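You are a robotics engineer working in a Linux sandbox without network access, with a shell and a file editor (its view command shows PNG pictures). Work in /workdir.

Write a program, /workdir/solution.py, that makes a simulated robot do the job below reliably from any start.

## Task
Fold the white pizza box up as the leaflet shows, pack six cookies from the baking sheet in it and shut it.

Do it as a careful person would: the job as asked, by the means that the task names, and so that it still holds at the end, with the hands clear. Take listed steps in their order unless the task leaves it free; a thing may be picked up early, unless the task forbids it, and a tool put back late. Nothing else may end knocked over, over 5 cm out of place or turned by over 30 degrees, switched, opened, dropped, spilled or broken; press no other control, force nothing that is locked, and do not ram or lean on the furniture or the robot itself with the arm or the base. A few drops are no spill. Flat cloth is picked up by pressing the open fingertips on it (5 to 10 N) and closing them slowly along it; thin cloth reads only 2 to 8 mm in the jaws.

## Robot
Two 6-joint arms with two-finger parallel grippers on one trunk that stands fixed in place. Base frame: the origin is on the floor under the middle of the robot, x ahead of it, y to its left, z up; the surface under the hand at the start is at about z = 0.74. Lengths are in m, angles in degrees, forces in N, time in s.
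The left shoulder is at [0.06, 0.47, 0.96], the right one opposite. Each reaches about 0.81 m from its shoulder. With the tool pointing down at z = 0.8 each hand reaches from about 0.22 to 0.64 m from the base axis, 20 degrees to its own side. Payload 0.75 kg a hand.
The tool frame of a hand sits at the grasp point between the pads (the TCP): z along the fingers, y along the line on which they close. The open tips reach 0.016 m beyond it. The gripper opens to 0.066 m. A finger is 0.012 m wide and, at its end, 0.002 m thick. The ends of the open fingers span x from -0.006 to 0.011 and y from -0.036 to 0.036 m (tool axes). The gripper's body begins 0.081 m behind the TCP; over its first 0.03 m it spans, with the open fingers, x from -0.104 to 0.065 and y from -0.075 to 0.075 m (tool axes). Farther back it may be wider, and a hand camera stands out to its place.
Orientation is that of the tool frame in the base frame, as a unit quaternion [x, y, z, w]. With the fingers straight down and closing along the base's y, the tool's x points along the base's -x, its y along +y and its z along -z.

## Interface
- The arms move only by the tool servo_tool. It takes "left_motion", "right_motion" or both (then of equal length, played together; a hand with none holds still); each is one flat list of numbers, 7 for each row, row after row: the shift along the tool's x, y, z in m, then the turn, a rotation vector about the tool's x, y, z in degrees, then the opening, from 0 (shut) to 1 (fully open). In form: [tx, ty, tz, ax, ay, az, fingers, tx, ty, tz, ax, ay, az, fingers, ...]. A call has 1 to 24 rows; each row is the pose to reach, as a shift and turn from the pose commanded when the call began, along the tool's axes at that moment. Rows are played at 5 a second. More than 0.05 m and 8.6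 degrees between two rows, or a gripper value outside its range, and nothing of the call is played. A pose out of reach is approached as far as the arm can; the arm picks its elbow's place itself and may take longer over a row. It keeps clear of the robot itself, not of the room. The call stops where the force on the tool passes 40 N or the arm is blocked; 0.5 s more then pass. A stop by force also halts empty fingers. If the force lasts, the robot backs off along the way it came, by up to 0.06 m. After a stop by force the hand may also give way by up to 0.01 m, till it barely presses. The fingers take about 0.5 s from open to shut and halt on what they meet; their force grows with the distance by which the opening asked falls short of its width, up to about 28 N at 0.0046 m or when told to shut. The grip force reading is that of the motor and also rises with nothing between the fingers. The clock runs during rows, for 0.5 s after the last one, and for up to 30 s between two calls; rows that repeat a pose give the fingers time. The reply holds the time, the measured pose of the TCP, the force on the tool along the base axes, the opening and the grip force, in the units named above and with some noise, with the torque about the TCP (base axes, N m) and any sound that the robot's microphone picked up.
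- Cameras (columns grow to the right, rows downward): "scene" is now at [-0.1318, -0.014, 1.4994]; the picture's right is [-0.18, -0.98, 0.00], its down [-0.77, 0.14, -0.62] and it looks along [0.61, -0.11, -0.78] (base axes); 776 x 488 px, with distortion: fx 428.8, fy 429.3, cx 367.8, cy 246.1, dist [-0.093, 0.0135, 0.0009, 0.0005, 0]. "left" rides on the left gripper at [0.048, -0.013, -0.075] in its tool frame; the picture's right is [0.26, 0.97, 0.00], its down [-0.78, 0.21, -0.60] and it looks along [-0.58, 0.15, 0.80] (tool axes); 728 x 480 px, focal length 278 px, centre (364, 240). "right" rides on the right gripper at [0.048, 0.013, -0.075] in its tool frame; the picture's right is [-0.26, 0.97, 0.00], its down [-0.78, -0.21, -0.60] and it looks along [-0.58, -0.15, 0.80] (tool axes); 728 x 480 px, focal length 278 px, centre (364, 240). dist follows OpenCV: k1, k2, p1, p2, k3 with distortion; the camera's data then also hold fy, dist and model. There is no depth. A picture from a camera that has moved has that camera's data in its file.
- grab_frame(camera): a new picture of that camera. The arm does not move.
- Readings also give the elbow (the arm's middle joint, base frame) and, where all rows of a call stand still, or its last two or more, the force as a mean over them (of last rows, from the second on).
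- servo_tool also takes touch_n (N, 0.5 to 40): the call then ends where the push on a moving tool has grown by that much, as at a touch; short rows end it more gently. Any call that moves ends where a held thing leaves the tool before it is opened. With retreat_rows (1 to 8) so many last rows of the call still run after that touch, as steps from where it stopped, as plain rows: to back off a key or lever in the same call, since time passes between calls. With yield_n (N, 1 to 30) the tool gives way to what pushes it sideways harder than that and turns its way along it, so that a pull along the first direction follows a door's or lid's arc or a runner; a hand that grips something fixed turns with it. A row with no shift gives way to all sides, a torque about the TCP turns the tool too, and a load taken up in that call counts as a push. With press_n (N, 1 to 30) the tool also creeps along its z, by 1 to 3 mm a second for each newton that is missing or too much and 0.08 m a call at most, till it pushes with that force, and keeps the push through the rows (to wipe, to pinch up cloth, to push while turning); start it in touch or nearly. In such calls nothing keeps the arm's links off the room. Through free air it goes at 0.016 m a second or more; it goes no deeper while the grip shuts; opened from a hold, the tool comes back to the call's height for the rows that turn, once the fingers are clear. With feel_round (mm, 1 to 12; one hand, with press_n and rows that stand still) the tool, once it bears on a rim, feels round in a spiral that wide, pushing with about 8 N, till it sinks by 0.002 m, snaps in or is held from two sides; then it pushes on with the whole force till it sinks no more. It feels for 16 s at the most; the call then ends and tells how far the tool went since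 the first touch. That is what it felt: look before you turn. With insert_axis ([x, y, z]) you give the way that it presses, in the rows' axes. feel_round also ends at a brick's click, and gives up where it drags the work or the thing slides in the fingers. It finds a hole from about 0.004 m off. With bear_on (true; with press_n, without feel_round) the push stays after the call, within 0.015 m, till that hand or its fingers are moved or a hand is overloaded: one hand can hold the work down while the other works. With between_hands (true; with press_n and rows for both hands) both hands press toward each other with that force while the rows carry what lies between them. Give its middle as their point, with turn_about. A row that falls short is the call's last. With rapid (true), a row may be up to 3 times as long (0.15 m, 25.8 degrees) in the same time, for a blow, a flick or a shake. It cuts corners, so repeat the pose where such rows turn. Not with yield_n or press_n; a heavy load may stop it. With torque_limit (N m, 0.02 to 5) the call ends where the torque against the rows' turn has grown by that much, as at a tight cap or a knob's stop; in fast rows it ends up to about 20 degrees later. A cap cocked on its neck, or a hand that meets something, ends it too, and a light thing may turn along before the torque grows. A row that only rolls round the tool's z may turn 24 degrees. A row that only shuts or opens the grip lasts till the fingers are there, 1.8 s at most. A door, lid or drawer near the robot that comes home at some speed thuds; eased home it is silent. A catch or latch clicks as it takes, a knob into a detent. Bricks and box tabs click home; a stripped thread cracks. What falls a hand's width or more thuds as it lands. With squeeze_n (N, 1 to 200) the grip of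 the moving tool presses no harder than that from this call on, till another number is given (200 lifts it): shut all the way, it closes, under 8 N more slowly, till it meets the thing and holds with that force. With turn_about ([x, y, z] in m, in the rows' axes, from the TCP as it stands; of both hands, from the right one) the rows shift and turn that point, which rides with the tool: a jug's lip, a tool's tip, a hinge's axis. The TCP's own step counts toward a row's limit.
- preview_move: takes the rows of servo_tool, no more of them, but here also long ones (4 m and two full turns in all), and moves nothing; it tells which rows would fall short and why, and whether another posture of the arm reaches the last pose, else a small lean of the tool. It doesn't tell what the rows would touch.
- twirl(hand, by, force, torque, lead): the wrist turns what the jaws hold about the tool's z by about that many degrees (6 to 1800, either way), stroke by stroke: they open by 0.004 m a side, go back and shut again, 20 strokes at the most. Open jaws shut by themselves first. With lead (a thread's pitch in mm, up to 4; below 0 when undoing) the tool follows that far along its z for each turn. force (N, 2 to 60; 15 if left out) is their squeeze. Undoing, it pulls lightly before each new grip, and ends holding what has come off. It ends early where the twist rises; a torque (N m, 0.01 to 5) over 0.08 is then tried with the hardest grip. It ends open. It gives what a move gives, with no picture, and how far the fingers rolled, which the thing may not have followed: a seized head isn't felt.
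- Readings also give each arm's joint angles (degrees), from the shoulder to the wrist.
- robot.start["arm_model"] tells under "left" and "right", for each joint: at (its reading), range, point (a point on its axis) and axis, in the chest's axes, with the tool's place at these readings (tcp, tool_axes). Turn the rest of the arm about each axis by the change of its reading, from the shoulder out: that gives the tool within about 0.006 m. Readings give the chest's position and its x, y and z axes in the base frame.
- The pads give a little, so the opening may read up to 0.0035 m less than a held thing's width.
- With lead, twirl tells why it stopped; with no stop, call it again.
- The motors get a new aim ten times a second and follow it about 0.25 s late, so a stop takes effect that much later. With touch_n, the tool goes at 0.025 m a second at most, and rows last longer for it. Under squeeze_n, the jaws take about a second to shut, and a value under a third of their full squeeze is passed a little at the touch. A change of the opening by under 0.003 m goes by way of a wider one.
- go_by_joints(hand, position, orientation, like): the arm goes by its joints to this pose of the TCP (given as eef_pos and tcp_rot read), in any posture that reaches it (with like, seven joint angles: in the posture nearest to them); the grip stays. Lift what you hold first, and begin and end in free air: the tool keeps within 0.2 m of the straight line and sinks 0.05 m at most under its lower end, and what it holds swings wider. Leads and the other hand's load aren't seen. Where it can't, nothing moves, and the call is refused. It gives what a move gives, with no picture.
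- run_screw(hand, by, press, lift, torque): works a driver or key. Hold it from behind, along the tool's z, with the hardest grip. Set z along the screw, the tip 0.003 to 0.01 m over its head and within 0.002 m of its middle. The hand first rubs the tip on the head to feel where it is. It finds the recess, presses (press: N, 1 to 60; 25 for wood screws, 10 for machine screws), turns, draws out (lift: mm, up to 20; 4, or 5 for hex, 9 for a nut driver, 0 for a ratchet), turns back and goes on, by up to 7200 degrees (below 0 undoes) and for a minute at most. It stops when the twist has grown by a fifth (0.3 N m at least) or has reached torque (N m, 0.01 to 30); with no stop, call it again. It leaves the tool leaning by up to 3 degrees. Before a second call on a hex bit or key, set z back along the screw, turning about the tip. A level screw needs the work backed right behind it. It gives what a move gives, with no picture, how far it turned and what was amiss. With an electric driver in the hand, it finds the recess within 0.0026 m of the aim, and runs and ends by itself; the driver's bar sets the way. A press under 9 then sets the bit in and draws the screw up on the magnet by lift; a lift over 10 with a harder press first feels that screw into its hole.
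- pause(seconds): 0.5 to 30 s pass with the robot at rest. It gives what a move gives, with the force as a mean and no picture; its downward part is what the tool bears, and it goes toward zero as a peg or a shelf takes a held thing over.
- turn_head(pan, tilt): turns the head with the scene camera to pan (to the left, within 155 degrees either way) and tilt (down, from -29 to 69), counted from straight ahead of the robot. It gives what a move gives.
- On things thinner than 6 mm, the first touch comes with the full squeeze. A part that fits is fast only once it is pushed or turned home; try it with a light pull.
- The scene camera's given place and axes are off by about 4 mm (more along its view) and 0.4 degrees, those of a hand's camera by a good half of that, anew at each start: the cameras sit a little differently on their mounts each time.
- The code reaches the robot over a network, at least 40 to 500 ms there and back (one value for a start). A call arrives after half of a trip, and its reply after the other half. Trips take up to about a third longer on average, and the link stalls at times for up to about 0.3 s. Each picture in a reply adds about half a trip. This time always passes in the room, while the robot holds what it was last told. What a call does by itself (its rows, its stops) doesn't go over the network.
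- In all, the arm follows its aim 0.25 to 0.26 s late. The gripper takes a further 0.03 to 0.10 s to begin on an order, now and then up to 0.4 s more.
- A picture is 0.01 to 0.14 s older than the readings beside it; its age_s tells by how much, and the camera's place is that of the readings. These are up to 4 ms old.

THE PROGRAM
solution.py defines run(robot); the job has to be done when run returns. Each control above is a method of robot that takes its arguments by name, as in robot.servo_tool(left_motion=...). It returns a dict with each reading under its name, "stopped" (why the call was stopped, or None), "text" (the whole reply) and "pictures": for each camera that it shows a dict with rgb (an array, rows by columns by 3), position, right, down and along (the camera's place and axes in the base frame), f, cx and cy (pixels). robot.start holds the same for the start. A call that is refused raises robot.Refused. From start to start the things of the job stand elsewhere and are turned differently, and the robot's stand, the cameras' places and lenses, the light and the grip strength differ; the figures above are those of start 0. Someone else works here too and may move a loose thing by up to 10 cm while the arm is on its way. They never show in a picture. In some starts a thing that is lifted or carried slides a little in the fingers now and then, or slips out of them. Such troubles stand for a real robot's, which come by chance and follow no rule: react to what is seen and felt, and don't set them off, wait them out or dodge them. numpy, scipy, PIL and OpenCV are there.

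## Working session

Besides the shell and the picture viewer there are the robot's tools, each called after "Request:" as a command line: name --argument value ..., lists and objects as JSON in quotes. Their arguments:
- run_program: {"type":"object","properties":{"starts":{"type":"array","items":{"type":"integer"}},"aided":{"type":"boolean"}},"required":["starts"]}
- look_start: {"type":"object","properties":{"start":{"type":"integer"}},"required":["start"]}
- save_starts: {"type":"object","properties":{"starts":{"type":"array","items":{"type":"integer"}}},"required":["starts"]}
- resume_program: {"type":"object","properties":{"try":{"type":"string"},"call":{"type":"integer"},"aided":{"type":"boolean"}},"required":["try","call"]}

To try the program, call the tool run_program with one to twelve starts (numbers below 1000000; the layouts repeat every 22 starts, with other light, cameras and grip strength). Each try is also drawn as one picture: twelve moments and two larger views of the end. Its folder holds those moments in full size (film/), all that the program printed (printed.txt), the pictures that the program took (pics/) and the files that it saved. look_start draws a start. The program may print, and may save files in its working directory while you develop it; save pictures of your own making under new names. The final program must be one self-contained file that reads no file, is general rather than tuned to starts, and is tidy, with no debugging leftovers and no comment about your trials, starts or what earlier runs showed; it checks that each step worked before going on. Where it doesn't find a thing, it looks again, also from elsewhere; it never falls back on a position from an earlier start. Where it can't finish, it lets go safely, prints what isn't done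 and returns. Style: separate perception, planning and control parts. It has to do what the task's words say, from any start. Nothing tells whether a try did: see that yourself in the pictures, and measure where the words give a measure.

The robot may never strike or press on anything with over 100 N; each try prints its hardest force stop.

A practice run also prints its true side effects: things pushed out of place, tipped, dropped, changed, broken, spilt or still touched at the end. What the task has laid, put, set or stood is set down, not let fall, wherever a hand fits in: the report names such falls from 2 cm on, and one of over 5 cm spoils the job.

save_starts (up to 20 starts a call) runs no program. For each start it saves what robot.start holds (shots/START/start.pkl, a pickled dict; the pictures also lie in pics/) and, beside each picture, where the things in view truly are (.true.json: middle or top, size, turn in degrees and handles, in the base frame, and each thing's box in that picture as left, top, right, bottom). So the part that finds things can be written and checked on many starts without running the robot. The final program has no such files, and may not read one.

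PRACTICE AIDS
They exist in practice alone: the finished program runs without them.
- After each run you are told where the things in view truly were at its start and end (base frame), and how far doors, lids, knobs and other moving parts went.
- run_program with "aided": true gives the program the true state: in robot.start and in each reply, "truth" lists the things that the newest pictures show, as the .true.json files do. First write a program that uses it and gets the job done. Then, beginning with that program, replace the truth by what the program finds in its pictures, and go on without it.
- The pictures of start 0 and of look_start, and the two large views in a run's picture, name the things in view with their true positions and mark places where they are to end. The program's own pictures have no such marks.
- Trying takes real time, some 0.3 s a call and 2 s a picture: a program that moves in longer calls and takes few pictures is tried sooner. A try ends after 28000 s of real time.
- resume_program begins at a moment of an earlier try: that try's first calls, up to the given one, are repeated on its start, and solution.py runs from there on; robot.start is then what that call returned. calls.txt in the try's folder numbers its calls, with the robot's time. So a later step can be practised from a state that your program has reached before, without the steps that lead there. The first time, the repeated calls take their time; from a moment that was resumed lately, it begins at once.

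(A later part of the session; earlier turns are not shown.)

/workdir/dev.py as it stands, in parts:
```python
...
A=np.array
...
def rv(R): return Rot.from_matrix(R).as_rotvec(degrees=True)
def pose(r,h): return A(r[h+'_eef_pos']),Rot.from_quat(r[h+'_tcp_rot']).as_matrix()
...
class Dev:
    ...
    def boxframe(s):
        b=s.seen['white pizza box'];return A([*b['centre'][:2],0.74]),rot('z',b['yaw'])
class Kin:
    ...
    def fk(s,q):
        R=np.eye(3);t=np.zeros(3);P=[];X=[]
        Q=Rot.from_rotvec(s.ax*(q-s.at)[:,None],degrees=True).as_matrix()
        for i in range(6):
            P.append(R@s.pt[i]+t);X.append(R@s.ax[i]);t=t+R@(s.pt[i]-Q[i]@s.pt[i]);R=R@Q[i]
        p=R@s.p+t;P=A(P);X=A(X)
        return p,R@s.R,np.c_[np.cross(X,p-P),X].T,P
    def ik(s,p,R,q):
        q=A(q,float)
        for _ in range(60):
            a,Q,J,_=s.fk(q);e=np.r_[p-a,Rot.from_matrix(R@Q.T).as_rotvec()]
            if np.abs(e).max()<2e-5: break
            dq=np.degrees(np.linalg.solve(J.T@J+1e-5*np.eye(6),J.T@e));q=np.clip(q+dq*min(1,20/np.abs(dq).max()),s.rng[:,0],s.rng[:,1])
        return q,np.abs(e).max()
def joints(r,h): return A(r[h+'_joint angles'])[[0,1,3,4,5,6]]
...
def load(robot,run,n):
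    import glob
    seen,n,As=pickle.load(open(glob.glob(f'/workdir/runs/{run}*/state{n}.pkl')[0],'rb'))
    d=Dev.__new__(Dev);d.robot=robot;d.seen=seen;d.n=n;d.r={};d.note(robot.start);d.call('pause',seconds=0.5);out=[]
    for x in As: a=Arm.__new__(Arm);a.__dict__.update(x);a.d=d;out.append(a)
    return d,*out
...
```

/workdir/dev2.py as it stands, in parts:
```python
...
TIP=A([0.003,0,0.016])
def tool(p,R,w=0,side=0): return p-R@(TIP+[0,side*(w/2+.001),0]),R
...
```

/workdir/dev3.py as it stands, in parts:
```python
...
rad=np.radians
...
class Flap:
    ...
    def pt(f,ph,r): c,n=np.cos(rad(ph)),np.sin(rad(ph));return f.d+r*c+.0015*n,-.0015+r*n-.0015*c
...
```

View /workdir/v/a.png

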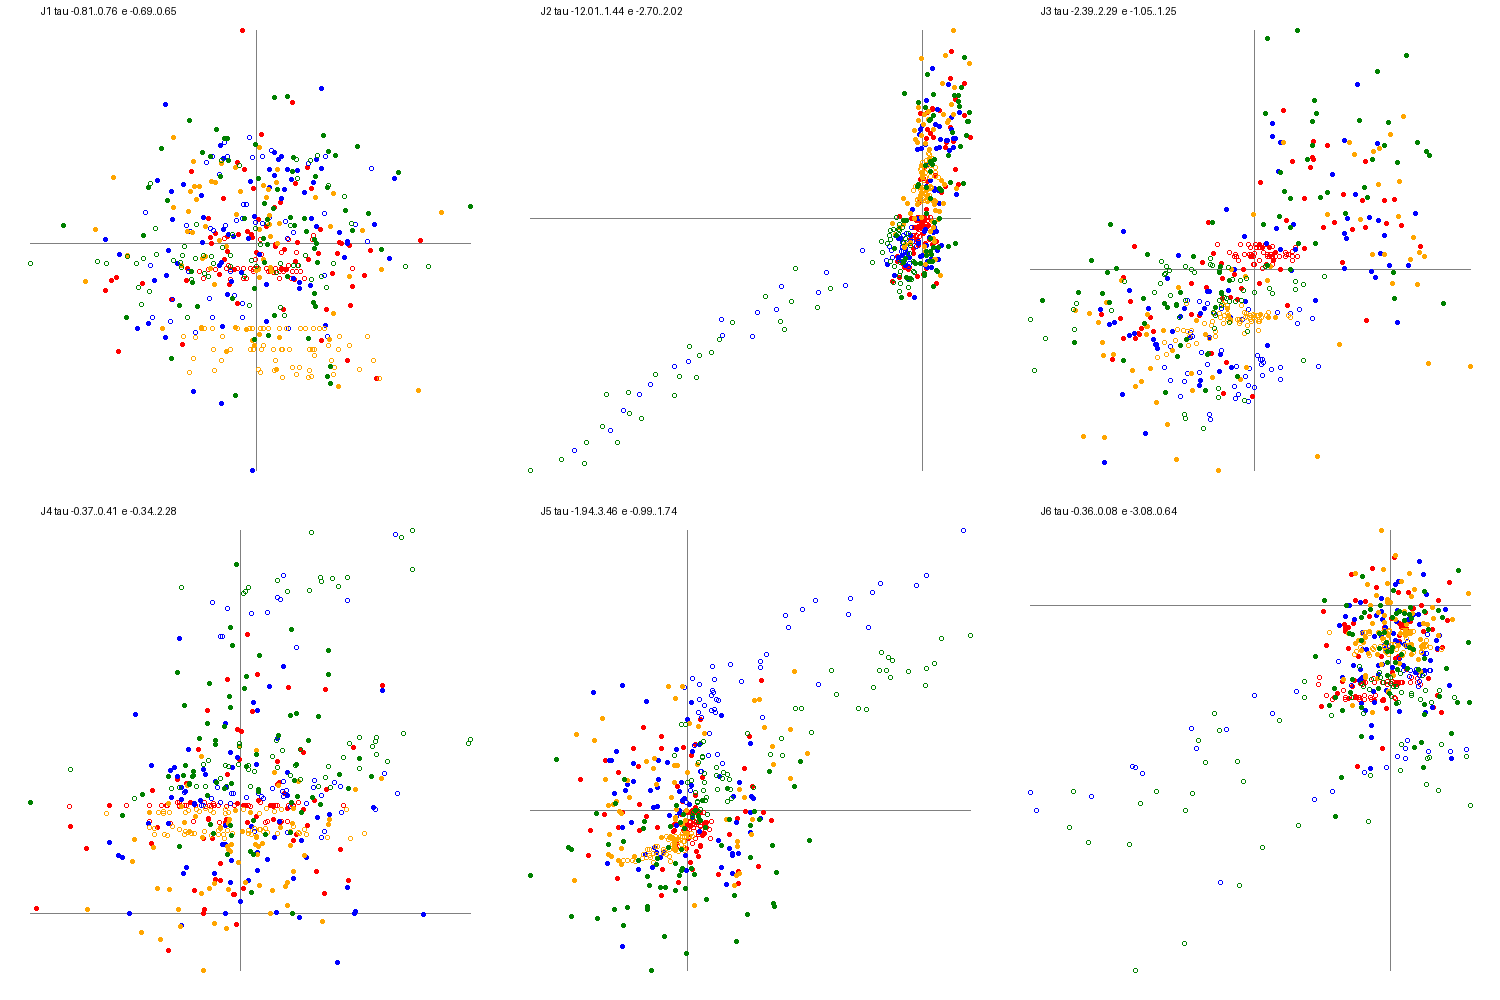

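```bash
cd /workdir; cat > t6.py <<'E'
from dev import *
D=pickle.load(open('v/id.pkl','rb'))
np.set_printoptions(precision=2,suppress=True,linewidth=200,floatmode='fixed',sign=' ')
v=D[7,'right']
for i,r in enumerate(v[:22]+v[58:100]):
    j=[k for k,x in enumerate(v) if x is r][0];s=np.sign(r[5]-v[j-1][5])
    print(j,r[3][0],''.join('+' if x>0 else '-' for x in s),r[1],r[2],A(r[4]).round(0).astype(int))
E
python3 t6.py
```

```text
0 s ++-+++ [ 0.00  0.00  0.00  0.00  0.00  0.00] [ 0.21  0.50  0.38  0.09  0.09 -0.01] [-1  0 -1]
1 f -+++-- [ 0.04 -0.31  0.59  0.66 -0.38 -0.10] [ 0.18  0.79  1.86 -0.37  1.08 -0.03] [-6 -2 -1]
2 n --+-++ [ 0.13  1.19  0.04  1.03 -0.23 -0.25] [-0.32  0.09 -1.74  0.12 -1.46 -0.04] [ 7  2 -2]
3 n ++-+-- [ 0.11 -0.35  0.56  0.82  0.15  0.24] [ 0.76  0.24  1.52 -0.10  1.31 -0.03] [-6 -1  1]
4 n --+-++ [ 0.09 -0.04 -0.15  1.01  0.24 -0.41] [ 0.40  0.35  1.49 -0.04  1.00  0.01] [-6 -2  0]
5 n --++-- [ 0.05  1.54 -0.38  0.46  0.31  0.12] [-0.69  0.14 -1.92 -0.02 -1.61  0.00] [ 8  2 -2]
6 f +-+--+ [ 0.07  1.05 -0.48  1.34  0.04 -0.77] [ 0.17  0.19 -1.39  0.01 -0.89  0.05] [ 5  2 -2]
7 n +--++- [-0.28  1.32  0.02  1.12 -0.23 -0.74] [ 0.04  0.97  0.14 -0.03 -0.24 -0.04] [ 1  0 -3]
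8 n -++--+ [ 0.20 -0.03 -0.37  1.44 -0.41 -0.82] [-0.13 -0.60 -0.73 -0.11 -0.10  0.01] [ 2  0  1]
9 n ++-++- [-0.06 -0.02 -0.06  1.06 -0.89 -0.53] [ 0.03 -0.50 -0.27  0.07 -0.02  0.06] [ 0  0  1]
10 n ---+-- [ 0.45  1.13  0.65  0.73 -0.36  0.04] [ 0.11  1.43  0.62  0.03 -0.07 -0.07] [ 1  0 -4]
11 f ++--++ [ 0.08 -0.74  1.12  0.81 -0.58 -0.20] [ 0.12  0.33  1.62  0.23  1.06  0.04] [-5 -3  1]
12 n +---+- [ 0.07  0.88  1.21  0.69 -0.47  0.29] [-0.04  1.34  0.14  0.13 -0.47  0.07] [ 2  1 -3]
13 n -+++-+ [ 0.32 -0.33 -0.46  0.40 -0.10 -0.07] [-0.10 -0.87 -0.83 -0.11 -0.22  0.01] [ 2  1  1]
14 n --+-+- [ 0.21 -0.19 -0.18  0.83 -0.62 -0.07] [ 0.50 -0.82 -0.96  0.18 -0.50  0.01] [ 1  2  1]
15 n +----+ [-0.29  1.04  0.77  0.92 -0.11 -0.35] [ 0.19  1.40  0.62  0.21 -0.04  0.00] [ 0  1 -3]
16 f --++++ [-0.19  1.06 -0.02  0.58 -0.66 -0.35] [-0.21  0.24 -1.57 -0.21 -1.43  0.02] [ 6  1 -2]
17 n ++++-+ [ 0.07 -0.44  0.01  0.70 -0.04 -0.37] [ 0.04 -0.54 -0.37 -0.06  0.12 -0.01] [ 1  0  2]
18 n ----+- [-0.17  1.25  0.51  1.18 -0.30 -0.53] [-0.09  1.08  0.27  0.09 -0.37  0.02] [ 1  0 -3]
19 n ++++-+ [-0.38  1.10 -0.65  1.19  0.19 -0.78] [ 0.26  0.31 -0.95  0.10 -0.77 -0.06] [ 4  2 -1]
20 n -+-++- [ 0.02 -0.39  0.67  0.82 -0.60 -0.24] [-0.40  0.28  1.73 -0.13  1.06 -0.01] [-6 -2  0]
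21 f ++++-- [-0.14 -0.49  0.37  0.85 -0.22 -0.06] [-0.01 -0.08  0.38 -0.08  0.42 -0.03] [-1 -1  1]
58 n --+-+- [-0.43  1.34 -0.16  0.70 -0.41 -0.29] [ 0.26 -0.55 -2.26  0.10 -1.94 -0.03] [ 8  5 -1]
59 n ---+-+ [-0.41  1.03  1.25  0.60 -0.48 -0.48] [ 0.25  1.35  0.45  0.11 -0.28 -0.00] [ 1  1 -3]
60 n ++++++ [-0.15 -0.47 -0.56  0.12 -0.07 -0.39] [ 0.21 -0.24 -0.18  0.02 -0.09  0.00] [ 0  0  0]
61 f +-+--+ [-0.29  0.58  0.23  0.88 -0.02 -0.74] [-0.01  0.28 -1.54  0.01 -1.13 -0.00] [ 5  4 -2]
62 p +++--+ [-0.22 -0.79 -0.01  0.88 -0.04 -0.78] [ 0.10 -0.72 -0.37  0.10  0.06  0.06] [ 0  0  2]
63 p +++--+ [-0.19 -0.74  0.02  0.77  0.13 -0.68] [-0.41 -0.45  0.11 -0.09  0.36  0.01] [ 0 -1  2]
64 p +++--+ [-0.23 -0.66 -0.13  0.87  0.27 -0.79] [-0.25 -0.36  0.19 -0.02  0.35  0.03] [ 0 -1  2]
65 p +++--+ [-0.20 -0.52 -0.17  0.87  0.18 -0.76] [ 0.08 -0.86 -0.27  0.07  0.20  0.02] [ 0  0  2]
66 p +++--+ [-0.19 -0.57 -0.10  0.97  0.24 -0.82] [-0.03 -0.69  0.16  0.07  0.43  0.04] [-1 -1  2]
67 p +++--+ [-0.15 -0.58 -0.06  0.88  0.13 -0.72] [-0.38 -0.29  0.43 -0.03  0.52  0.03] [-1 -2  2]
68 p +++--+ [-0.14 -0.61 -0.12  0.89  0.22 -0.72] [-0.42 -0.72 -0.01 -0.07  0.35  0.05] [ 0 -1  2]
69 p +++--+ [-0.13 -0.47 -0.10  0.88  0.06 -0.82] [ 0.25 -0.30  0.43  0.15  0.49  0.01] [-2 -1  2]
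70 p +++--+ [-0.09 -0.59 -0.08  1.00  0.07 -0.75] [-0.19 -0.27  0.52 -0.00  0.53  0.02] [-1 -2  2]
71 p ++---+ [-0.10 -0.70 -0.06  1.01  0.00 -0.77] [-0.04 -0.67 -0.24 -0.00  0.16  0.00] [ 0  0  2]
72 p ++---+ [-0.04 -0.66 -0.06  0.91  0.05 -0.65] [-0.16 -0.44 -0.15 -0.06  0.12 -0.01] [ 0  0  1]
73 p ++---+ [-0.10 -0.69 -0.04  1.01  0.14 -0.78] [ 0.23 -0.89  0.74  0.19  0.80 -0.04] [-3 -2  4]
74 p ++---+ [-0.10 -0.96  0.01  1.03  0.19 -0.92] [-0.17 -3.21 -0.94  0.06  0.51 -0.03] [-1 -2  8]
75 p ++---+ [-0.04 -1.20  0.02  0.95  0.34 -0.93] [ 0.17 -4.25 -0.45  0.24  1.16 -0.06] [-4 -3 12]
76 p ++---+ [-0.00 -1.45  0.04  0.86  0.48 -0.97] [ 0.01 -6.46 -1.00  0.21  1.51 -0.11] [-5 -5 17]
77 p ++---+ [-0.03 -1.70  0.06  0.98  0.62 -1.32] [-0.36 -7.44 -0.47  0.11  2.19 -0.15] [-7 -7 21]
78 p ++---+ [-0.05 -1.91 -0.05  1.00  0.93 -1.48] [-0.22 -7.59 -0.08  0.23  2.51 -0.15] [-9 -8 22]
79 p ++---+ [-0.01 -2.15 -0.02  1.03  0.82 -1.59] [-0.12 -8.62 -0.64  0.24  2.49 -0.20] [-9 -8 24]
80 p ++---+ [-0.01 -2.41  0.01  1.05  0.88 -1.73] [-0.26 -9.32 -0.28  0.24  2.93 -0.21] [-10 -10  27]
81 p ++---+ [-0.05 -2.64  0.01  1.07  0.78 -2.02] [ -0.02 -10.34  -0.74   0.29   2.91  -0.26] [-11 -10  29]
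82 f ---++- [-0.02  1.19  0.41  0.47 -0.48 -0.31] [ 0.21  1.12  0.31  0.04 -0.33 -0.00] [ 0  1 -3]
83 f -+-++- [-0.06 -0.28 -0.18  0.66  0.30 -0.37] [ 0.22  0.99  2.01  0.09  1.38  0.02] [-7 -3  0]
84 p +++--+ [-0.05 -0.14 -0.78  0.68  0.34 -0.66] [-0.40 -0.98 -0.74 -0.19 -0.17 -0.03] [ 2  0  2]
85 p +++--+ [-0.05 -0.19 -0.62  0.75  0.33 -0.68] [-0.30 -1.01 -0.38 -0.12  0.18  0.00] [ 0 -1  2]
86 p +++--+ [-0.07 -0.22 -0.69  0.75  0.42 -0.71] [ 0.61 -0.52 -0.11  0.16  0.16 -0.02] [-1  1  1]
87 p +++--+ [-0.07 -0.25 -0.76  0.76  0.53 -0.61] [ 0.53 -1.25 -0.75  0.14 -0.03 -0.00] [ 0  1  2]
88 p +++--+ [-0.07 -0.23 -0.67  0.75  0.43 -0.61] [-0.27 -1.00 -0.38 -0.11  0.19 -0.01] [ 0  0  2]
89 p +++--+ [-0.11 -0.29 -0.48  0.88  0.48 -0.69] [ 0.19 -0.37  0.51  0.01  0.74 -0.03] [-3 -1  2]
90 p +++--+ [-0.07 -0.19 -0.83  0.76  0.53 -0.73] [-0.00 -0.80 -0.54  0.02 -0.08  0.01] [ 1  0  1]
91 p +++--+ [-0.06 -0.37 -0.44  0.75  0.33 -0.60] [-0.16 -1.23 -0.49 -0.06  0.18  0.03] [ 0  0  2]
92 p +++--+ [-0.04 -0.38 -0.33  0.75  0.23 -0.57] [-0.19 -0.42 -0.08 -0.08  0.21 -0.01] [ 0  0  1]
93 p ++---+ [-0.06 -0.47 -0.24  0.86  0.17 -0.63] [-0.81 -0.68 -0.42 -0.30 -0.00 -0.02] [ 1 -1  1]
94 p ++---+ [-0.04 -0.47 -0.31  0.76  0.30 -0.58] [-0.10 -1.00 -0.43 -0.03  0.13  0.01] [ 0  0  2]
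95 p ++---+ [-0.09 -0.48 -0.25  0.86  0.19 -0.66] [ 0.07 -1.54 -0.80  0.01  0.04 -0.00] [ 0  0  3]
96 p ++---+ [-0.07 -0.76 -0.08  0.80  0.20 -0.51] [ 0.15 -2.83 -1.00  0.11  0.43 -0.03] [-2 -1  6]
97 p ++---+ [-0.06 -0.90 -0.19  0.80  0.45 -0.64] [-0.43 -4.02 -0.84 -0.04  1.15 -0.09] [-4 -3  9]
98 p ++---+ [-0.06 -1.11 -0.17  0.81  0.63 -0.78] [ 0.08 -4.34 -0.74  0.15  1.39 -0.09] [-5 -3 10]
99 p ++---+ [-0.06 -1.30 -0.14  0.85  0.63 -0.91] [-0.27 -6.22 -0.90  0.02  2.10 -0.18] [-8 -6 15]
```

```bash
cd /workdir; cat > t7.py <<'E'
from dev import *
np.set_printoptions(precision=2,suppress=True,linewidth=200,floatmode='fixed',sign=' ')
S=[]
for st in(6,7):
    K,out=pickle.load(open(f'runs/027_start{st}/id.pkl','rb'))
    for h in K:
        k=K[h];seq=[];q=out[0][h]['q']
        for i,o in enumerate(out[:61]):
            x=o[h];qm,_=k.ik(*x['pose'],x['q']);path=[]
            p0,R0=out[max(i-1,0)][h]['cmd'];p1,R1=x['cmd']
            for u in np.linspace(0,1,7)[1:]:
                q,_=k.ik(p0+(p1-p0)*u,R0@Rot.from_rotvec(rv(R0.T@R1)*u,degrees=True).as_matrix(),q);path.append(q)
            p,R,J,P=k.fk(q);Ji=np.linalg.inv(J)
            G=Ji@np.block([[R,np.zeros((3,3))],[np.zeros((3,3)),R]])
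            p00,R00=out[0][h]['cmd'];d=R00.T@(p-p00);Rr=R00.T@R
            sk=A([[0,-d[2],d[1]],[d[2],0,-d[0]],[-d[1],d[0],0]])
            G0=Ji@np.block([[R00,-R00@sk],[np.zeros((3,3)),R00]])
            pts=[P[2],P[4],p-R[:,2]*0.1]
            lev=A([[ -np.cross(J[3:,j],pt-P[j])[2]*(j<jj) for pt,jj in zip(pts,(2,4,6))] for j in range(6)])
            seq.append((A(path),qm,G,G0,lev,J,A(x['F']),A(x['M'])))
        S.append(seq)
def model(x,which,full=False):
    f0=x[:6];f1=x[6:12];sag=x[12:18];m=A([x[18],1,x[19]]);res=[];info=[]
    for n,seq in enumerate(S):
        T=x[20+6*n:26+6*n]*[1e-3,1e-3,1e-3,.01745,.01745,.01745];q=None
        for i,(path,qm,G,G0,lev,J,F,M) in enumerate(seq):
            g=lev@m;w=f0+f1*np.abs(g);off=np.degrees((G,G0)[which]@T)+sag*g
            if i==0: q=qm.copy()
            for c in path: q=np.clip(q,c+off-w,c+off+w)
            res.append(qm-q);info.append((qm-path[-1]-off,w,J,F,M,g));q=qm.copy()
    return (A(res),info) if full else np.r_[A(res).ravel(),x[6:18]*.01,x[20:]*.02,(x[18:20]-1)*.1]
for which in(0,1):
    x0=np.r_[[.12,.3,.25,.1,.2,.1],np.zeros(12),.5,1,np.zeros(24)]
    r=least_squares(model,x0,args=(which,),loss='soft_l1',f_scale=.15);x=r.x
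    res,info=model(x,which,True);print(which,res.std(0),x[:6],x[6:12],x[12:18],x[18:20],'\n',x[20:].reshape(4,6))
    print([res[i*61:(i+1)*61].std(0) for i in range(4)])
    print('tcp err mm',np.std([i[2][:3]@np.radians(r)*1e3 for r,i in zip(res,info)],0))
    E=A([i[0] for i in info]);T=A([i[2].T@np.r_[i[3],i[4]] for i in info]);print(np.linalg.lstsq(np.c_[E,np.ones(len(E))],T,rcond=None)[0].T,np.mean([abs(i[5]) for i in info],0))
E
python3 t7.py
```

```text
0 [ 0.17  0.21  0.27  0.31  0.31  0.33] [ 0.10  0.24  0.33  0.16  0.24  0.15] [ 0.00  0.53 -0.04 -5.44 -5.20 -0.03] [-0.00  0.48  0.44 -0.55  3.89  0.05] [ 1.90  0.36] 
 [[-0.18 -1.99 -0.62  0.48 -0.02  0.14]
 [-1.14  1.92 -1.50 -0.46 -0.21 -0.15]
 [-1.03 -1.49 -0.74  0.34 -0.05  0.11]
 [ 0.86  2.54 -0.73 -0.63  0.01 -0.21]]
[array([ 0.16,  0.21,  0.24,  0.33,  0.32,  0.36]), array([ 0.16,  0.18,  0.26,  0.26,  0.30,  0.30]), array([ 0.17,  0.23,  0.31,  0.25,  0.33,  0.25]), array([ 0.19,  0.21,  0.27,  0.36,  0.26,  0.40])]
tcp err mm [ 1.23  1.17  1.30]
[[ 0.00 -0.01 -0.05  0.01 -0.04 -0.05 -0.00]
 [-0.18  0.51  0.84 -0.11  0.37  0.22  0.22]
 [-0.24 -0.58  1.71 -0.07  0.73  0.28 -0.03]
 [-0.01 -0.01 -0.00  0.09  0.00  0.04 -0.02]
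 [-0.14 -0.61  0.78  0.03  0.48  0.15 -0.12]
 [-0.01 -0.00 -0.01  0.03 -0.01  0.03 -0.01]] [ 0.00  0.77  0.33  0.00  0.01  0.00]
1 [ 0.16  0.18  0.26  0.20  0.22  0.27] [ 0.10  0.11  0.23  0.14  0.22  0.16] [ 0.00  0.62  0.18  0.22 -1.66 -0.26] [ 0.00  1.04  0.70  3.20  2.56  0.58] [ 0.60  1.06] 
 [[ -1.17  -1.35  -7.83   0.80  -0.79  -0.03]
 [  0.16  -0.09  -7.17  -0.90  -0.59  -0.01]
 [ -0.20  -0.19  -5.04   0.55  -0.69   0.06]
 [  0.34   0.72 -10.24  -1.15  -0.67  -0.01]]
[array([ 0.15,  0.17,  0.23,  0.20,  0.22,  0.27]), array([ 0.16,  0.16,  0.20,  0.16,  0.19,  0.22]), array([ 0.16,  0.21,  0.30,  0.14,  0.26,  0.22]), array([ 0.18,  0.16,  0.28,  0.26,  0.22,  0.34])]
tcp err mm [ 1.00  0.95  0.94]
[[ 0.12 -0.01 -0.05  0.00 -0.08 -0.12 -0.00]
 [ 0.03  0.54  0.95 -0.05  0.48  0.12  0.22]
 [ 0.06 -0.56  1.85  0.02  1.07  0.17 -0.00]
 [ 0.04  0.01 -0.00  0.17 -0.05  0.04 -0.00]
 [-0.02 -0.63  0.86  0.02  0.76  0.07 -0.08]
 [-0.01  0.00 -0.00  0.07 -0.02  0.04 -0.00]] [ 0.00  0.86  0.50  0.01  0.02  0.00]
```

```bash
cd /workdir; cat > solution.py <<'E'
import sys; sys.path.insert(0,'/workdir')
from dev3 import *
def run(robot):
    d=Dev(robot);h='right';K=Kin(robot.start,h);out=[]
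    def go(p,R,tag,hold=2):
        d.go(h,*tool(p,R),g=0,hold=hold);out.append(dict(tag=tag,cmd=d.cmd[h],pose=pose(d.r,h),q=joints(d.r,h),F=d.r[h+'_force'],M=d.r[h+'_moment'],box=d.seen['white pizza box']['centre']))
        pickle.dump((K,out),open('id.pkl','wb'))
    d.pic('scene');o,B=d.boxframe();p=o+B@A([-50,-20,0])*1e-3;rad=p-K.pt[0];rad[2]=0;rad/=np.linalg.norm(rad);tan=np.cross([0,0,1],rad);Z=A([0,0,1.])
    R=DOWN;go(p+Z*.05,R,'far');z=.02
    def down(F):
        nonlocal z
        while d.r['right_force'][2]<F and z>-.03: z-=.002;go(p+Z*z,R,'down')
    down(27)
    for i in range(14): z+=.002;go(p+Z*z,R,'up')
    down(18)
    for u in(-2,-4,-6,-8,-10,-12,-9,-6,-3,0,3,6,3,0,-3): go(p+Z*z+rad*u*1e-3,R,'rad')
    for u in(2,4,6,3,0,-3,-6,-3,0): go(p+Z*z-rad*.003+tan*u*1e-3,R,'tan')
    for u in(-1,-2,-4,-8,-14,-20,-18,-14,-7,0,7,14,7,0): go(p+Z*z-rad*.003,rot(tan,u)@R,'pitch')
    for u in(2,6,12,20,28,35,28,20,10,0): go(p+Z*z-rad*.003,rot(rad,u)@R,'roll')
    go(p+Z*.05,R,'far')
E
```

```text
(no output)
```

Request:
run_program --starts '[6]' --aided true

```text
start 6: the program ran to its end; ended at 120 s after 93 calls; force stops 0; side effects: none; picture: runs/028_start6/film.png
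truly, at the start (base frame, m): white pizza box middle [0.374, -0.221, 0.741], turned 175.0 degrees; cookie middle [0.397, 0.12, 0.753], turned -47.0 degrees; white pizza box inside top [0.374, -0.223, 0.743], turned 175.0 degrees; cookie middle [0.32, 0.142, 0.753], turned -97.0 degrees; cookie middle [0.343, 0.221, 0.753], turned 3.0 degrees; cookie middle [0.297, 0.064, 0.753], turned 163.0 degrees; cookie middle [0.373, 0.041, 0.753], turned -147.0 degrees; cookie middle [0.42, 0.198, 0.753], turned 53.0 degrees; baking sheet middle [0.358, 0.131, 0.742], turned -17.0 degrees; stand pillar middle [0.516, 0.252, 0.789], turned -90.0 degrees; stand pillar middle [0.568, 0.252, 0.789], turned -90.0 degrees; pink ice cream ball middle [0.526, 0.34, 0.771], turned -20.0 degrees; wafer roll middle [0.616, 0.252, 0.783], turned -90.0 degrees; white pizza box inner wall middle [0.391, -0.042, 0.741], turned to 0.0 degrees (shut 90.0, open 0.0); white pizza box wall top middle [0.388, -0.068, 0.741], turned to -0.0 degrees (shut 90.0, open 0.0); white pizza box right front ear middle [0.266, -0.083, 0.741], turned to -0.0 degrees (shut 90.0, open 0.0)
truly, at the end (base frame, m): white pizza box middle [0.376, -0.219, 0.741], turned 175.0 degrees; cookie middle [0.397, 0.12, 0.753], turned -47.0 degrees; white pizza box inside top [0.375, -0.221, 0.743], turned 175.0 degrees; cookie middle [0.32, 0.142, 0.753], turned -97.0 degrees; cookie middle [0.343, 0.221, 0.753], turned 3.0 degrees; cookie middle [0.297, 0.064, 0.753], turned 163.0 degrees; cookie middle [0.373, 0.041, 0.753], turned -147.0 degrees; cookie middle [0.42, 0.198, 0.753], turned 53.0 degrees; white pizza box left side middle [0.496, -0.23, 0.742], turned to 0.2 degrees (shut 90.0, open 0.0); white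 pizza box front wall middle [0.387, -0.094, 0.742], turned to 0.0 degrees (shut 90.0, open 0.0); white pizza box left front ear middle [0.507, -0.103, 0.742], turned to 0.0 degrees (shut 90.0, open 0.0); white pizza box wall top middle [0.389, -0.067, 0.742], turned to -0.0 degrees (shut 90.0, open 0.0); white pizza box back wall middle [0.365, -0.345, 0.741], turned to 0.0 degrees (shut 90.0, open 0.0); white pizza box left back ear middle [0.485, -0.354, 0.742], turned to 0.1 degrees (shut 90.0, open 0.0); white pizza box inner wall middle [0.391, -0.04, 0.742], turned to -0.0 degrees (shut 90.0, open 0.0); white pizza box right side middle [0.255, -0.209, 0.742], turned to 0.0 degrees (shut 90.0, open 0.0)
truly, parts that move: white pizza box inner wall turns from 90 (shut) to 0 (open) degrees: 0 at the start, 0 to 0 on the way, -0 at the end; white pizza box wall top turns from 90 (shut) to 0 (open) degrees: -0 at the start, -0 to -0 on the way, -0 at the end; white pizza box right front ear turns from 90 (shut) to 0 (open) degrees: -0 at the start, -0 to -0 on the way, -0 at the end; white pizza box left side turns from 90 (shut) to 0 (open) degrees: 0 at the start, 0 to 0.2 on the way, 0.2 at the end; white pizza box front wall turns from 90 (shut) to 0 (open) degrees: -0 at the start, -0 to -0 on the way, 0 at the end; white pizza box left front ear turns from 90 (shut) to 0 (open) degrees: -0 at the start, -0 to -0 on the way, 0 at the end; white pizza box back wall turns from 90 (shut) to 0 (open) degrees: -0 at the start, -0 to -0 on the way, 0 at the end; white pizza box left back ear turns from 90 (shut) to 0 (open) degrees: 0 at the start, 0 to 0.1 on the way, 0.1 at the end
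```

```bash
cd /workdir; cat > t8.py <<'E'
from dev2 import *
np.set_printoptions(precision=2,suppress=True,linewidth=200,floatmode='fixed',sign=' ')
K,out=pickle.load(open('runs/028_start6/id.pkl','rb'))
p0=out[0]['cmd'][0];rad=p0-K.pt[0];rad[2]=0;print(np.linalg.norm(rad));rad/=np.linalg.norm(rad);M=np.c_[rad,np.cross([0,0,1],rad),[0,0,1]];t0=None
for i,x in enumerate(out):
    q,_=K.ik(*x['pose'],x['q']);qc,_=K.ik(*x['cmd'],q);J=K.fk(q)[2];tau=J.T@np.r_[x['F'],x['M']];tip=x['pose'][0]+x['pose'][1]@TIP
    if t0 is None: t0=A([*tip[:2],.74]);e0=q-qc;q0=q
    print(i,x['tag'][:3],' '.join(f'{v:.1f}' for v in M.T@(tip-t0)*1e3),'|',' '.join(f'{v:.2f}' for v in q-qc-e0),'|',' '.join(f'{v:.1f}' for v in tau[:5]),'|',*(M.T@x['F']).round(0).astype(int))
E
python3 t8.py
```

```text
0.4537622158312409
0 far 0.0 0.0 49.9 | 0.00 0.00 0.00 0.00 0.00 0.00 | 0.2 0.2 1.3 0.1 0.9 | -4 1 1
1 dow 4.6 0.1 21.7 | -0.05 -0.24 -0.49 0.19 -0.07 -0.41 | 0.0 -0.8 -0.5 0.0 0.1 | 1 0 2
2 dow 4.3 -0.1 19.9 | -0.07 -0.30 -0.41 0.19 -0.08 -0.44 | -0.1 -0.9 -0.7 -0.1 -0.0 | 1 0 2
3 dow 4.5 -0.2 18.3 | -0.06 -0.38 -0.37 0.10 -0.15 -0.37 | 0.2 -1.0 -0.8 0.0 -0.1 | 1 0 2
4 dow 4.4 -0.2 16.7 | -0.05 -0.44 -0.34 0.10 -0.11 -0.25 | 0.2 -0.6 -0.5 0.0 -0.0 | 1 0 1
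5 dow 4.1 -0.2 15.0 | -0.09 -0.48 -0.35 0.19 0.03 -0.35 | -0.0 -0.5 -0.1 -0.0 0.2 | 0 0 2
6 dow 3.4 -0.1 12.0 | -0.11 -0.42 -0.22 0.28 -0.06 -0.43 | 0.2 -0.4 -0.0 0.1 0.2 | 0 0 1
7 dow 3.3 -0.2 10.8 | -0.12 -0.53 -0.21 0.29 0.03 -0.56 | -0.3 -1.2 -0.4 -0.1 0.3 | 0 -1 3
8 dow 2.5 -0.2 7.6 | -0.07 -0.37 -0.22 0.13 0.11 -0.29 | -0.1 -0.4 0.3 -0.1 0.4 | -1 0 2
9 dow 3.2 -0.0 5.9 | -0.09 -0.36 -0.32 0.25 0.14 -0.39 | -0.0 -0.7 -0.1 -0.0 0.3 | -1 0 2
10 dow 3.1 0.0 4.4 | -0.05 -0.48 -0.20 0.17 0.04 -0.30 | -0.1 -0.8 -0.0 -0.0 0.4 | -1 0 3
11 dow 3.3 0.0 4.3 | -0.05 -0.71 -0.23 0.17 0.30 -0.41 | -0.0 -2.8 0.2 -0.0 1.2 | -5 0 9
12 dow 3.6 -0.1 4.2 | -0.06 -0.91 -0.31 0.17 0.58 -0.42 | 0.0 -4.8 -0.5 0.0 1.4 | -6 0 14
13 dow 4.0 -0.4 4.4 | -0.11 -1.21 -0.26 0.20 0.67 -0.50 | 0.2 -5.7 -0.2 0.0 2.0 | -8 0 17
14 dow 4.2 -0.4 4.4 | -0.11 -1.44 -0.31 0.20 0.95 -0.50 | 0.1 -6.1 -0.2 0.0 2.1 | -9 0 18
15 dow 4.5 -0.3 4.4 | -0.10 -1.66 -0.37 0.20 1.23 -0.49 | 0.2 -7.6 -0.2 0.1 2.6 | -11 0 22
16 dow 5.8 -0.3 4.4 | -0.09 -1.96 -0.26 0.19 1.02 -0.59 | 0.1 -8.3 -0.3 0.1 2.8 | -12 0 24
17 dow 6.3 -0.3 4.3 | -0.10 -2.22 -0.23 0.22 1.08 -0.62 | -0.1 -9.9 -0.9 -0.0 2.9 | -12 0 28
18 up 6.4 -0.3 4.3 | -0.11 -1.95 -0.27 0.22 0.85 -0.63 | 0.1 -9.2 -1.2 -0.0 2.4 | -10 0 25
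19 up 6.5 -0.7 4.4 | -0.15 -1.68 -0.33 0.23 0.64 -0.67 | 0.1 -8.6 -1.4 0.0 2.0 | -9 0 23
20 up 6.6 -0.6 4.4 | -0.14 -1.41 -0.36 0.23 0.40 -0.66 | 0.2 -7.7 -1.7 0.0 1.5 | -7 0 20
21 up 6.6 -0.6 4.5 | -0.14 -1.16 -0.37 0.23 0.17 -0.66 | 0.2 -6.2 -1.3 0.0 1.1 | -6 0 16
22 up 6.5 -0.5 4.5 | -0.14 -0.92 -0.36 0.23 -0.09 -0.66 | 0.0 -5.0 -1.7 -0.0 0.5 | -3 0 12
23 up 6.5 -0.5 4.6 | -0.14 -0.67 -0.37 0.23 -0.32 -0.66 | 0.2 -4.7 -1.7 -0.0 0.3 | -2 0 11
24 up 6.5 -0.5 4.6 | -0.14 -0.42 -0.38 0.23 -0.57 -0.66 | -0.0 -3.8 -1.7 -0.1 0.0 | -1 0 8
25 up 5.8 -0.3 4.5 | -0.09 -0.17 -0.35 0.19 -0.69 -0.59 | -0.1 -1.7 -1.5 -0.1 -0.5 | 2 0 3
26 up 4.5 -0.3 4.6 | -0.10 0.11 -0.43 0.20 -0.48 -0.61 | -0.0 -0.9 -1.2 -0.0 -0.6 | 2 0 0
27 up 3.1 -0.4 4.7 | -0.16 0.34 -0.41 0.34 -0.38 -0.64 | -0.0 -0.2 -0.7 -0.0 -0.5 | 2 0 -1
28 up 1.9 -0.5 4.6 | -0.11 0.56 -0.31 0.18 -0.47 -0.49 | -0.3 0.2 -0.5 -0.2 -0.5 | 2 -1 -2
29 up 0.8 -0.2 4.7 | -0.10 0.77 -0.26 0.23 -0.49 -0.51 | 0.1 0.2 -1.0 -0.0 -0.8 | 3 0 -2
30 up -0.1 -0.6 5.1 | -0.13 1.03 -0.34 0.16 -0.34 -0.48 | -0.1 0.3 -1.2 -0.0 -1.0 | 4 0 -3
31 up -0.5 -0.6 5.4 | -0.15 1.23 -0.32 0.25 -0.47 -0.57 | -0.2 0.6 -1.2 -0.1 -1.1 | 5 0 -4
32 dow -0.5 -0.6 5.6 | -0.15 0.96 -0.33 0.25 -0.19 -0.57 | 0.0 0.6 -0.6 -0.0 -0.6 | 3 0 -3
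33 dow -0.6 -0.5 5.7 | -0.14 0.68 -0.29 0.25 0.06 -0.55 | 0.1 0.6 0.3 0.0 0.1 | 0 0 -1
34 dow 0.1 -0.4 5.7 | -0.12 0.38 -0.23 0.20 0.04 -0.50 | -0.0 0.2 -0.3 -0.0 -0.2 | 2 0 -1
35 dow 1.2 -0.2 6.0 | -0.11 0.08 -0.21 0.27 -0.00 -0.54 | 0.2 -0.3 -0.4 0.1 -0.1 | 1 0 0
36 dow 1.8 -0.2 5.9 | -0.13 -0.16 -0.22 0.31 0.08 -0.58 | -0.2 -0.6 -0.2 -0.1 0.2 | 0 0 2
37 dow 3.0 -0.3 5.5 | -0.15 -0.29 -0.37 0.34 0.20 -0.62 | 0.0 -0.4 0.2 -0.0 0.3 | -1 0 2
38 dow 3.1 -0.1 4.5 | -0.10 -0.45 -0.30 0.25 0.20 -0.52 | 0.0 -1.8 -0.5 0.0 0.4 | -1 0 5
39 dow 3.4 -0.2 4.5 | -0.07 -0.72 -0.26 0.17 0.34 -0.44 | 0.1 -3.2 -0.5 0.0 0.9 | -3 0 9
40 dow 3.7 -0.2 4.4 | -0.11 -0.94 -0.29 0.29 0.53 -0.56 | -0.3 -4.3 -0.2 -0.1 1.5 | -6 -1 13
41 dow 3.9 -0.4 4.4 | -0.12 -1.22 -0.24 0.20 0.66 -0.51 | -0.2 -5.3 -0.0 -0.1 1.9 | -8 -1 16
42 dow 4.2 -0.5 4.4 | -0.12 -1.45 -0.29 0.20 0.94 -0.51 | 0.1 -7.1 -0.2 0.1 2.4 | -10 0 21
43 rad 4.8 -0.7 4.2 | -0.15 -1.27 -0.60 0.19 0.67 -0.53 | 0.0 -7.8 -2.1 0.0 1.4 | -5 0 20
44 rad 4.8 -0.9 4.3 | -0.19 -1.19 -0.82 0.27 0.47 -0.63 | 0.1 -7.7 -3.5 0.1 0.3 | -1 0 18
45 rad 4.8 -1.1 4.3 | -0.20 -1.13 -0.94 0.25 0.13 -0.64 | 0.4 -7.7 -4.0 0.1 0.0 | 1 1 17
46 rad 4.6 -1.0 4.4 | -0.20 -1.13 -0.99 0.24 -0.23 -0.62 | -0.0 -7.4 -5.0 0.0 -0.8 | 5 0 15
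47 rad 4.5 -1.1 4.4 | -0.18 -1.01 -1.26 0.19 -0.35 -0.45 | -0.2 -6.6 -5.6 -0.0 -1.5 | 8 0 12
48 rad 4.1 -1.2 4.5 | -0.21 -0.89 -1.52 0.23 -0.36 -0.51 | -0.1 -6.6 -5.8 -0.0 -1.6 | 9 0 11
49 rad 4.0 -1.2 4.5 | -0.20 -1.30 -0.66 0.23 -0.80 -0.51 | 0.4 -5.0 -3.1 0.1 -0.6 | 2 1 10
50 rad 4.0 -0.9 4.5 | -0.17 -1.41 -0.44 0.20 -0.35 -0.45 | 0.3 -5.6 -2.0 0.1 0.4 | -3 1 13
51 rad 4.1 -0.7 4.4 | -0.15 -1.56 -0.07 0.21 -0.15 -0.44 | -0.2 -6.3 -0.9 -0.0 1.4 | -7 0 17
52 rad 4.2 -0.6 4.3 | -0.12 -1.65 0.14 0.19 0.29 -0.51 | 0.3 -7.1 -0.3 0.1 2.1 | -11 1 20
53 rad 7.4 -0.4 4.3 | -0.11 -1.61 0.08 0.19 0.31 -0.48 | 0.2 -6.8 0.4 0.1 2.5 | -12 0 20
54 rad 10.3 -0.3 4.3 | -0.08 -1.53 -0.06 0.15 0.54 -0.54 | 0.4 -6.2 0.4 0.1 2.3 | -11 1 18
55 rad 10.4 -0.3 4.3 | -0.10 -1.18 -0.79 0.18 0.76 -0.59 | -0.2 -8.2 -2.6 -0.1 1.2 | -4 -1 20
56 rad 10.3 -0.5 4.4 | -0.15 -1.05 -1.09 0.30 0.45 -0.61 | -0.5 -7.2 -3.3 -0.1 0.3 | 0 -1 16
57 rad 10.1 -1.1 4.3 | -0.20 -1.02 -1.15 0.23 -0.18 -0.62 | -0.4 -7.1 -4.9 -0.1 -0.8 | 5 -1 14
58 tan 10.0 -1.1 4.3 | -0.46 -1.03 -1.14 0.23 -0.19 -0.77 | -0.3 -6.8 -4.9 -0.1 -1.0 | 5 -1 13
59 tan 9.9 -1.1 4.3 | -0.71 -1.04 -1.11 0.23 -0.20 -0.89 | -0.2 -6.7 -4.6 -0.0 -0.8 | 5 0 13
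60 tan 9.9 -1.2 4.3 | -0.94 -1.10 -1.00 0.13 -0.35 -0.83 | -0.6 -6.8 -4.8 -0.2 -0.9 | 5 -1 13
61 tan 9.9 -1.2 4.3 | -0.56 -1.09 -1.00 0.13 -0.35 -0.45 | -0.3 -6.9 -5.1 -0.1 -1.1 | 6 -1 13
62 tan 9.9 -1.2 4.3 | -0.18 -1.09 -1.00 0.13 -0.35 -0.07 | 0.1 -7.0 -5.3 0.0 -1.1 | 6 0 13
63 tan 10.0 -1.1 4.3 | 0.21 -1.09 -1.01 0.14 -0.35 0.09 | 0.3 -6.2 -4.2 0.1 -0.8 | 4 1 12
64 tan 10.0 -1.1 4.3 | 0.55 -1.13 -0.94 0.28 -0.45 -0.02 | 1.1 -6.3 -4.5 0.3 -0.9 | 5 2 12
65 tan 10.0 -1.1 4.3 | 0.16 -1.12 -0.95 0.28 -0.45 -0.40 | 0.6 -6.5 -4.8 0.2 -1.0 | 5 1 12
66 tan 9.9 -1.2 4.3 | -0.23 -1.12 -0.94 0.28 -0.45 -0.79 | 0.5 -6.3 -4.5 0.2 -0.9 | 5 1 12
67 pit 9.9 -1.6 4.3 | -0.27 -1.12 -0.94 0.28 -0.44 -0.50 | -0.3 -6.8 -4.7 -0.1 -0.8 | 4 -1 13
68 pit 9.9 -2.0 4.3 | -0.28 -1.08 -1.00 0.15 -0.34 -0.43 | -0.3 -6.5 -4.8 -0.1 -1.0 | 5 -1 12
69 pit 10.0 -3.0 4.5 | -0.31 -1.04 -1.17 -0.13 -0.05 -0.02 | -0.0 -6.8 -4.7 -0.0 -0.9 | 4 0 13
70 pit 10.1 -4.7 4.4 | -0.66 -1.09 -1.00 0.40 -0.32 -0.46 | -0.6 -7.1 -5.1 -0.1 -1.2 | 5 -1 14
71 pit 9.9 -8.1 4.6 | -0.94 -1.12 -1.04 -0.12 -0.09 -0.10 | -0.8 -5.9 -4.4 -0.1 -1.2 | 4 -2 12
72 pit 10.4 -11.7 4.6 | -1.41 -1.11 -1.05 0.24 -0.19 -0.68 | -1.4 -6.4 -4.2 -0.1 -1.2 | 2 -3 14
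73 pit 8.4 -9.4 4.9 | -1.20 -1.47 -0.16 0.73 -1.18 -0.92 | -1.4 -4.8 -2.8 -0.3 -0.9 | 0 -3 10
74 pit 8.3 -7.1 4.8 | -0.92 -1.47 -0.21 0.47 -1.04 -0.59 | -0.6 -4.7 -2.2 -0.2 -0.5 | -1 -1 10
75 pit 8.1 -3.2 4.6 | -0.45 -1.49 -0.20 0.33 -0.98 -0.65 | -0.2 -5.1 -2.3 -0.1 -0.2 | -2 0 11
76 pit 7.9 0.3 4.4 | -0.00 -1.39 -0.42 0.14 -0.63 -0.47 | 0.5 -5.5 -2.1 0.1 0.2 | -2 1 13
77 pit 7.9 2.8 4.7 | 0.29 -1.46 -0.39 0.15 -0.70 -0.38 | 0.5 -5.6 -2.0 0.2 0.5 | -2 1 13
78 pit 7.8 5.0 5.5 | 0.60 -1.62 -0.31 0.03 -0.73 -0.31 | 1.3 -6.8 -2.7 0.5 0.7 | -2 3 15
79 pit 7.9 3.1 4.5 | 0.29 -1.03 -1.16 0.22 0.31 -0.18 | 0.5 -7.7 -4.4 0.2 -0.1 | 3 1 16
80 pit 7.8 0.4 4.2 | -0.04 -1.18 -0.78 0.28 -0.14 -0.14 | 0.3 -6.9 -3.8 0.1 -0.1 | 2 1 15
81 rol 8.8 0.6 4.9 | 0.12 -1.22 -0.90 -0.06 -0.12 0.07 | 0.6 -6.8 -4.0 0.3 -0.3 | 2 1 14
82 rol 10.5 1.0 5.8 | 0.08 -1.40 -0.71 0.40 -0.72 -0.45 | 0.0 -6.9 -4.6 0.2 -0.7 | 4 0 14
83 rol 12.8 1.3 7.7 | 0.27 -1.59 -0.81 0.34 -0.93 -0.22 | 0.5 -6.8 -3.6 0.5 -0.2 | 0 1 14
84 rol 14.8 1.1 10.7 | 0.34 -1.92 -0.88 0.53 -0.94 -0.17 | 0.4 -7.8 -4.8 1.0 -0.5 | 3 1 15
85 rol 17.3 0.4 13.9 | 0.20 -2.21 -0.93 1.28 -0.89 -0.50 | 0.8 -9.2 -5.4 1.8 0.1 | 4 2 18
86 rol 18.7 -1.0 16.5 | 0.01 -2.54 -0.72 1.91 -0.97 -0.40 | 0.7 -10.2 -5.8 2.2 0.5 | 4 1 20
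87 rol 16.3 0.1 14.1 | -0.18 -1.86 -1.28 1.85 0.08 -0.57 | 0.1 -10.5 -6.1 2.0 0.3 | 4 0 21
88 rol 13.4 1.1 10.9 | 0.02 -1.62 -1.30 0.99 0.19 -0.22 | 0.4 -9.4 -5.4 1.4 0.0 | 3 1 19
89 rol 9.7 1.2 7.4 | -0.15 -1.39 -0.99 1.06 0.22 -0.48 | 0.3 -8.3 -3.9 0.7 0.3 | 0 1 19
90 rol 5.5 0.3 4.4 | -0.20 -1.29 -0.62 0.74 0.28 -0.84 | 0.2 -7.8 -3.0 0.2 0.8 | -2 0 19
91 far -3.9 0.1 39.8 | -0.16 0.98 0.59 0.46 -0.85 -0.67 | 0.1 1.1 0.3 0.1 -0.3 | 1 0 -3
```

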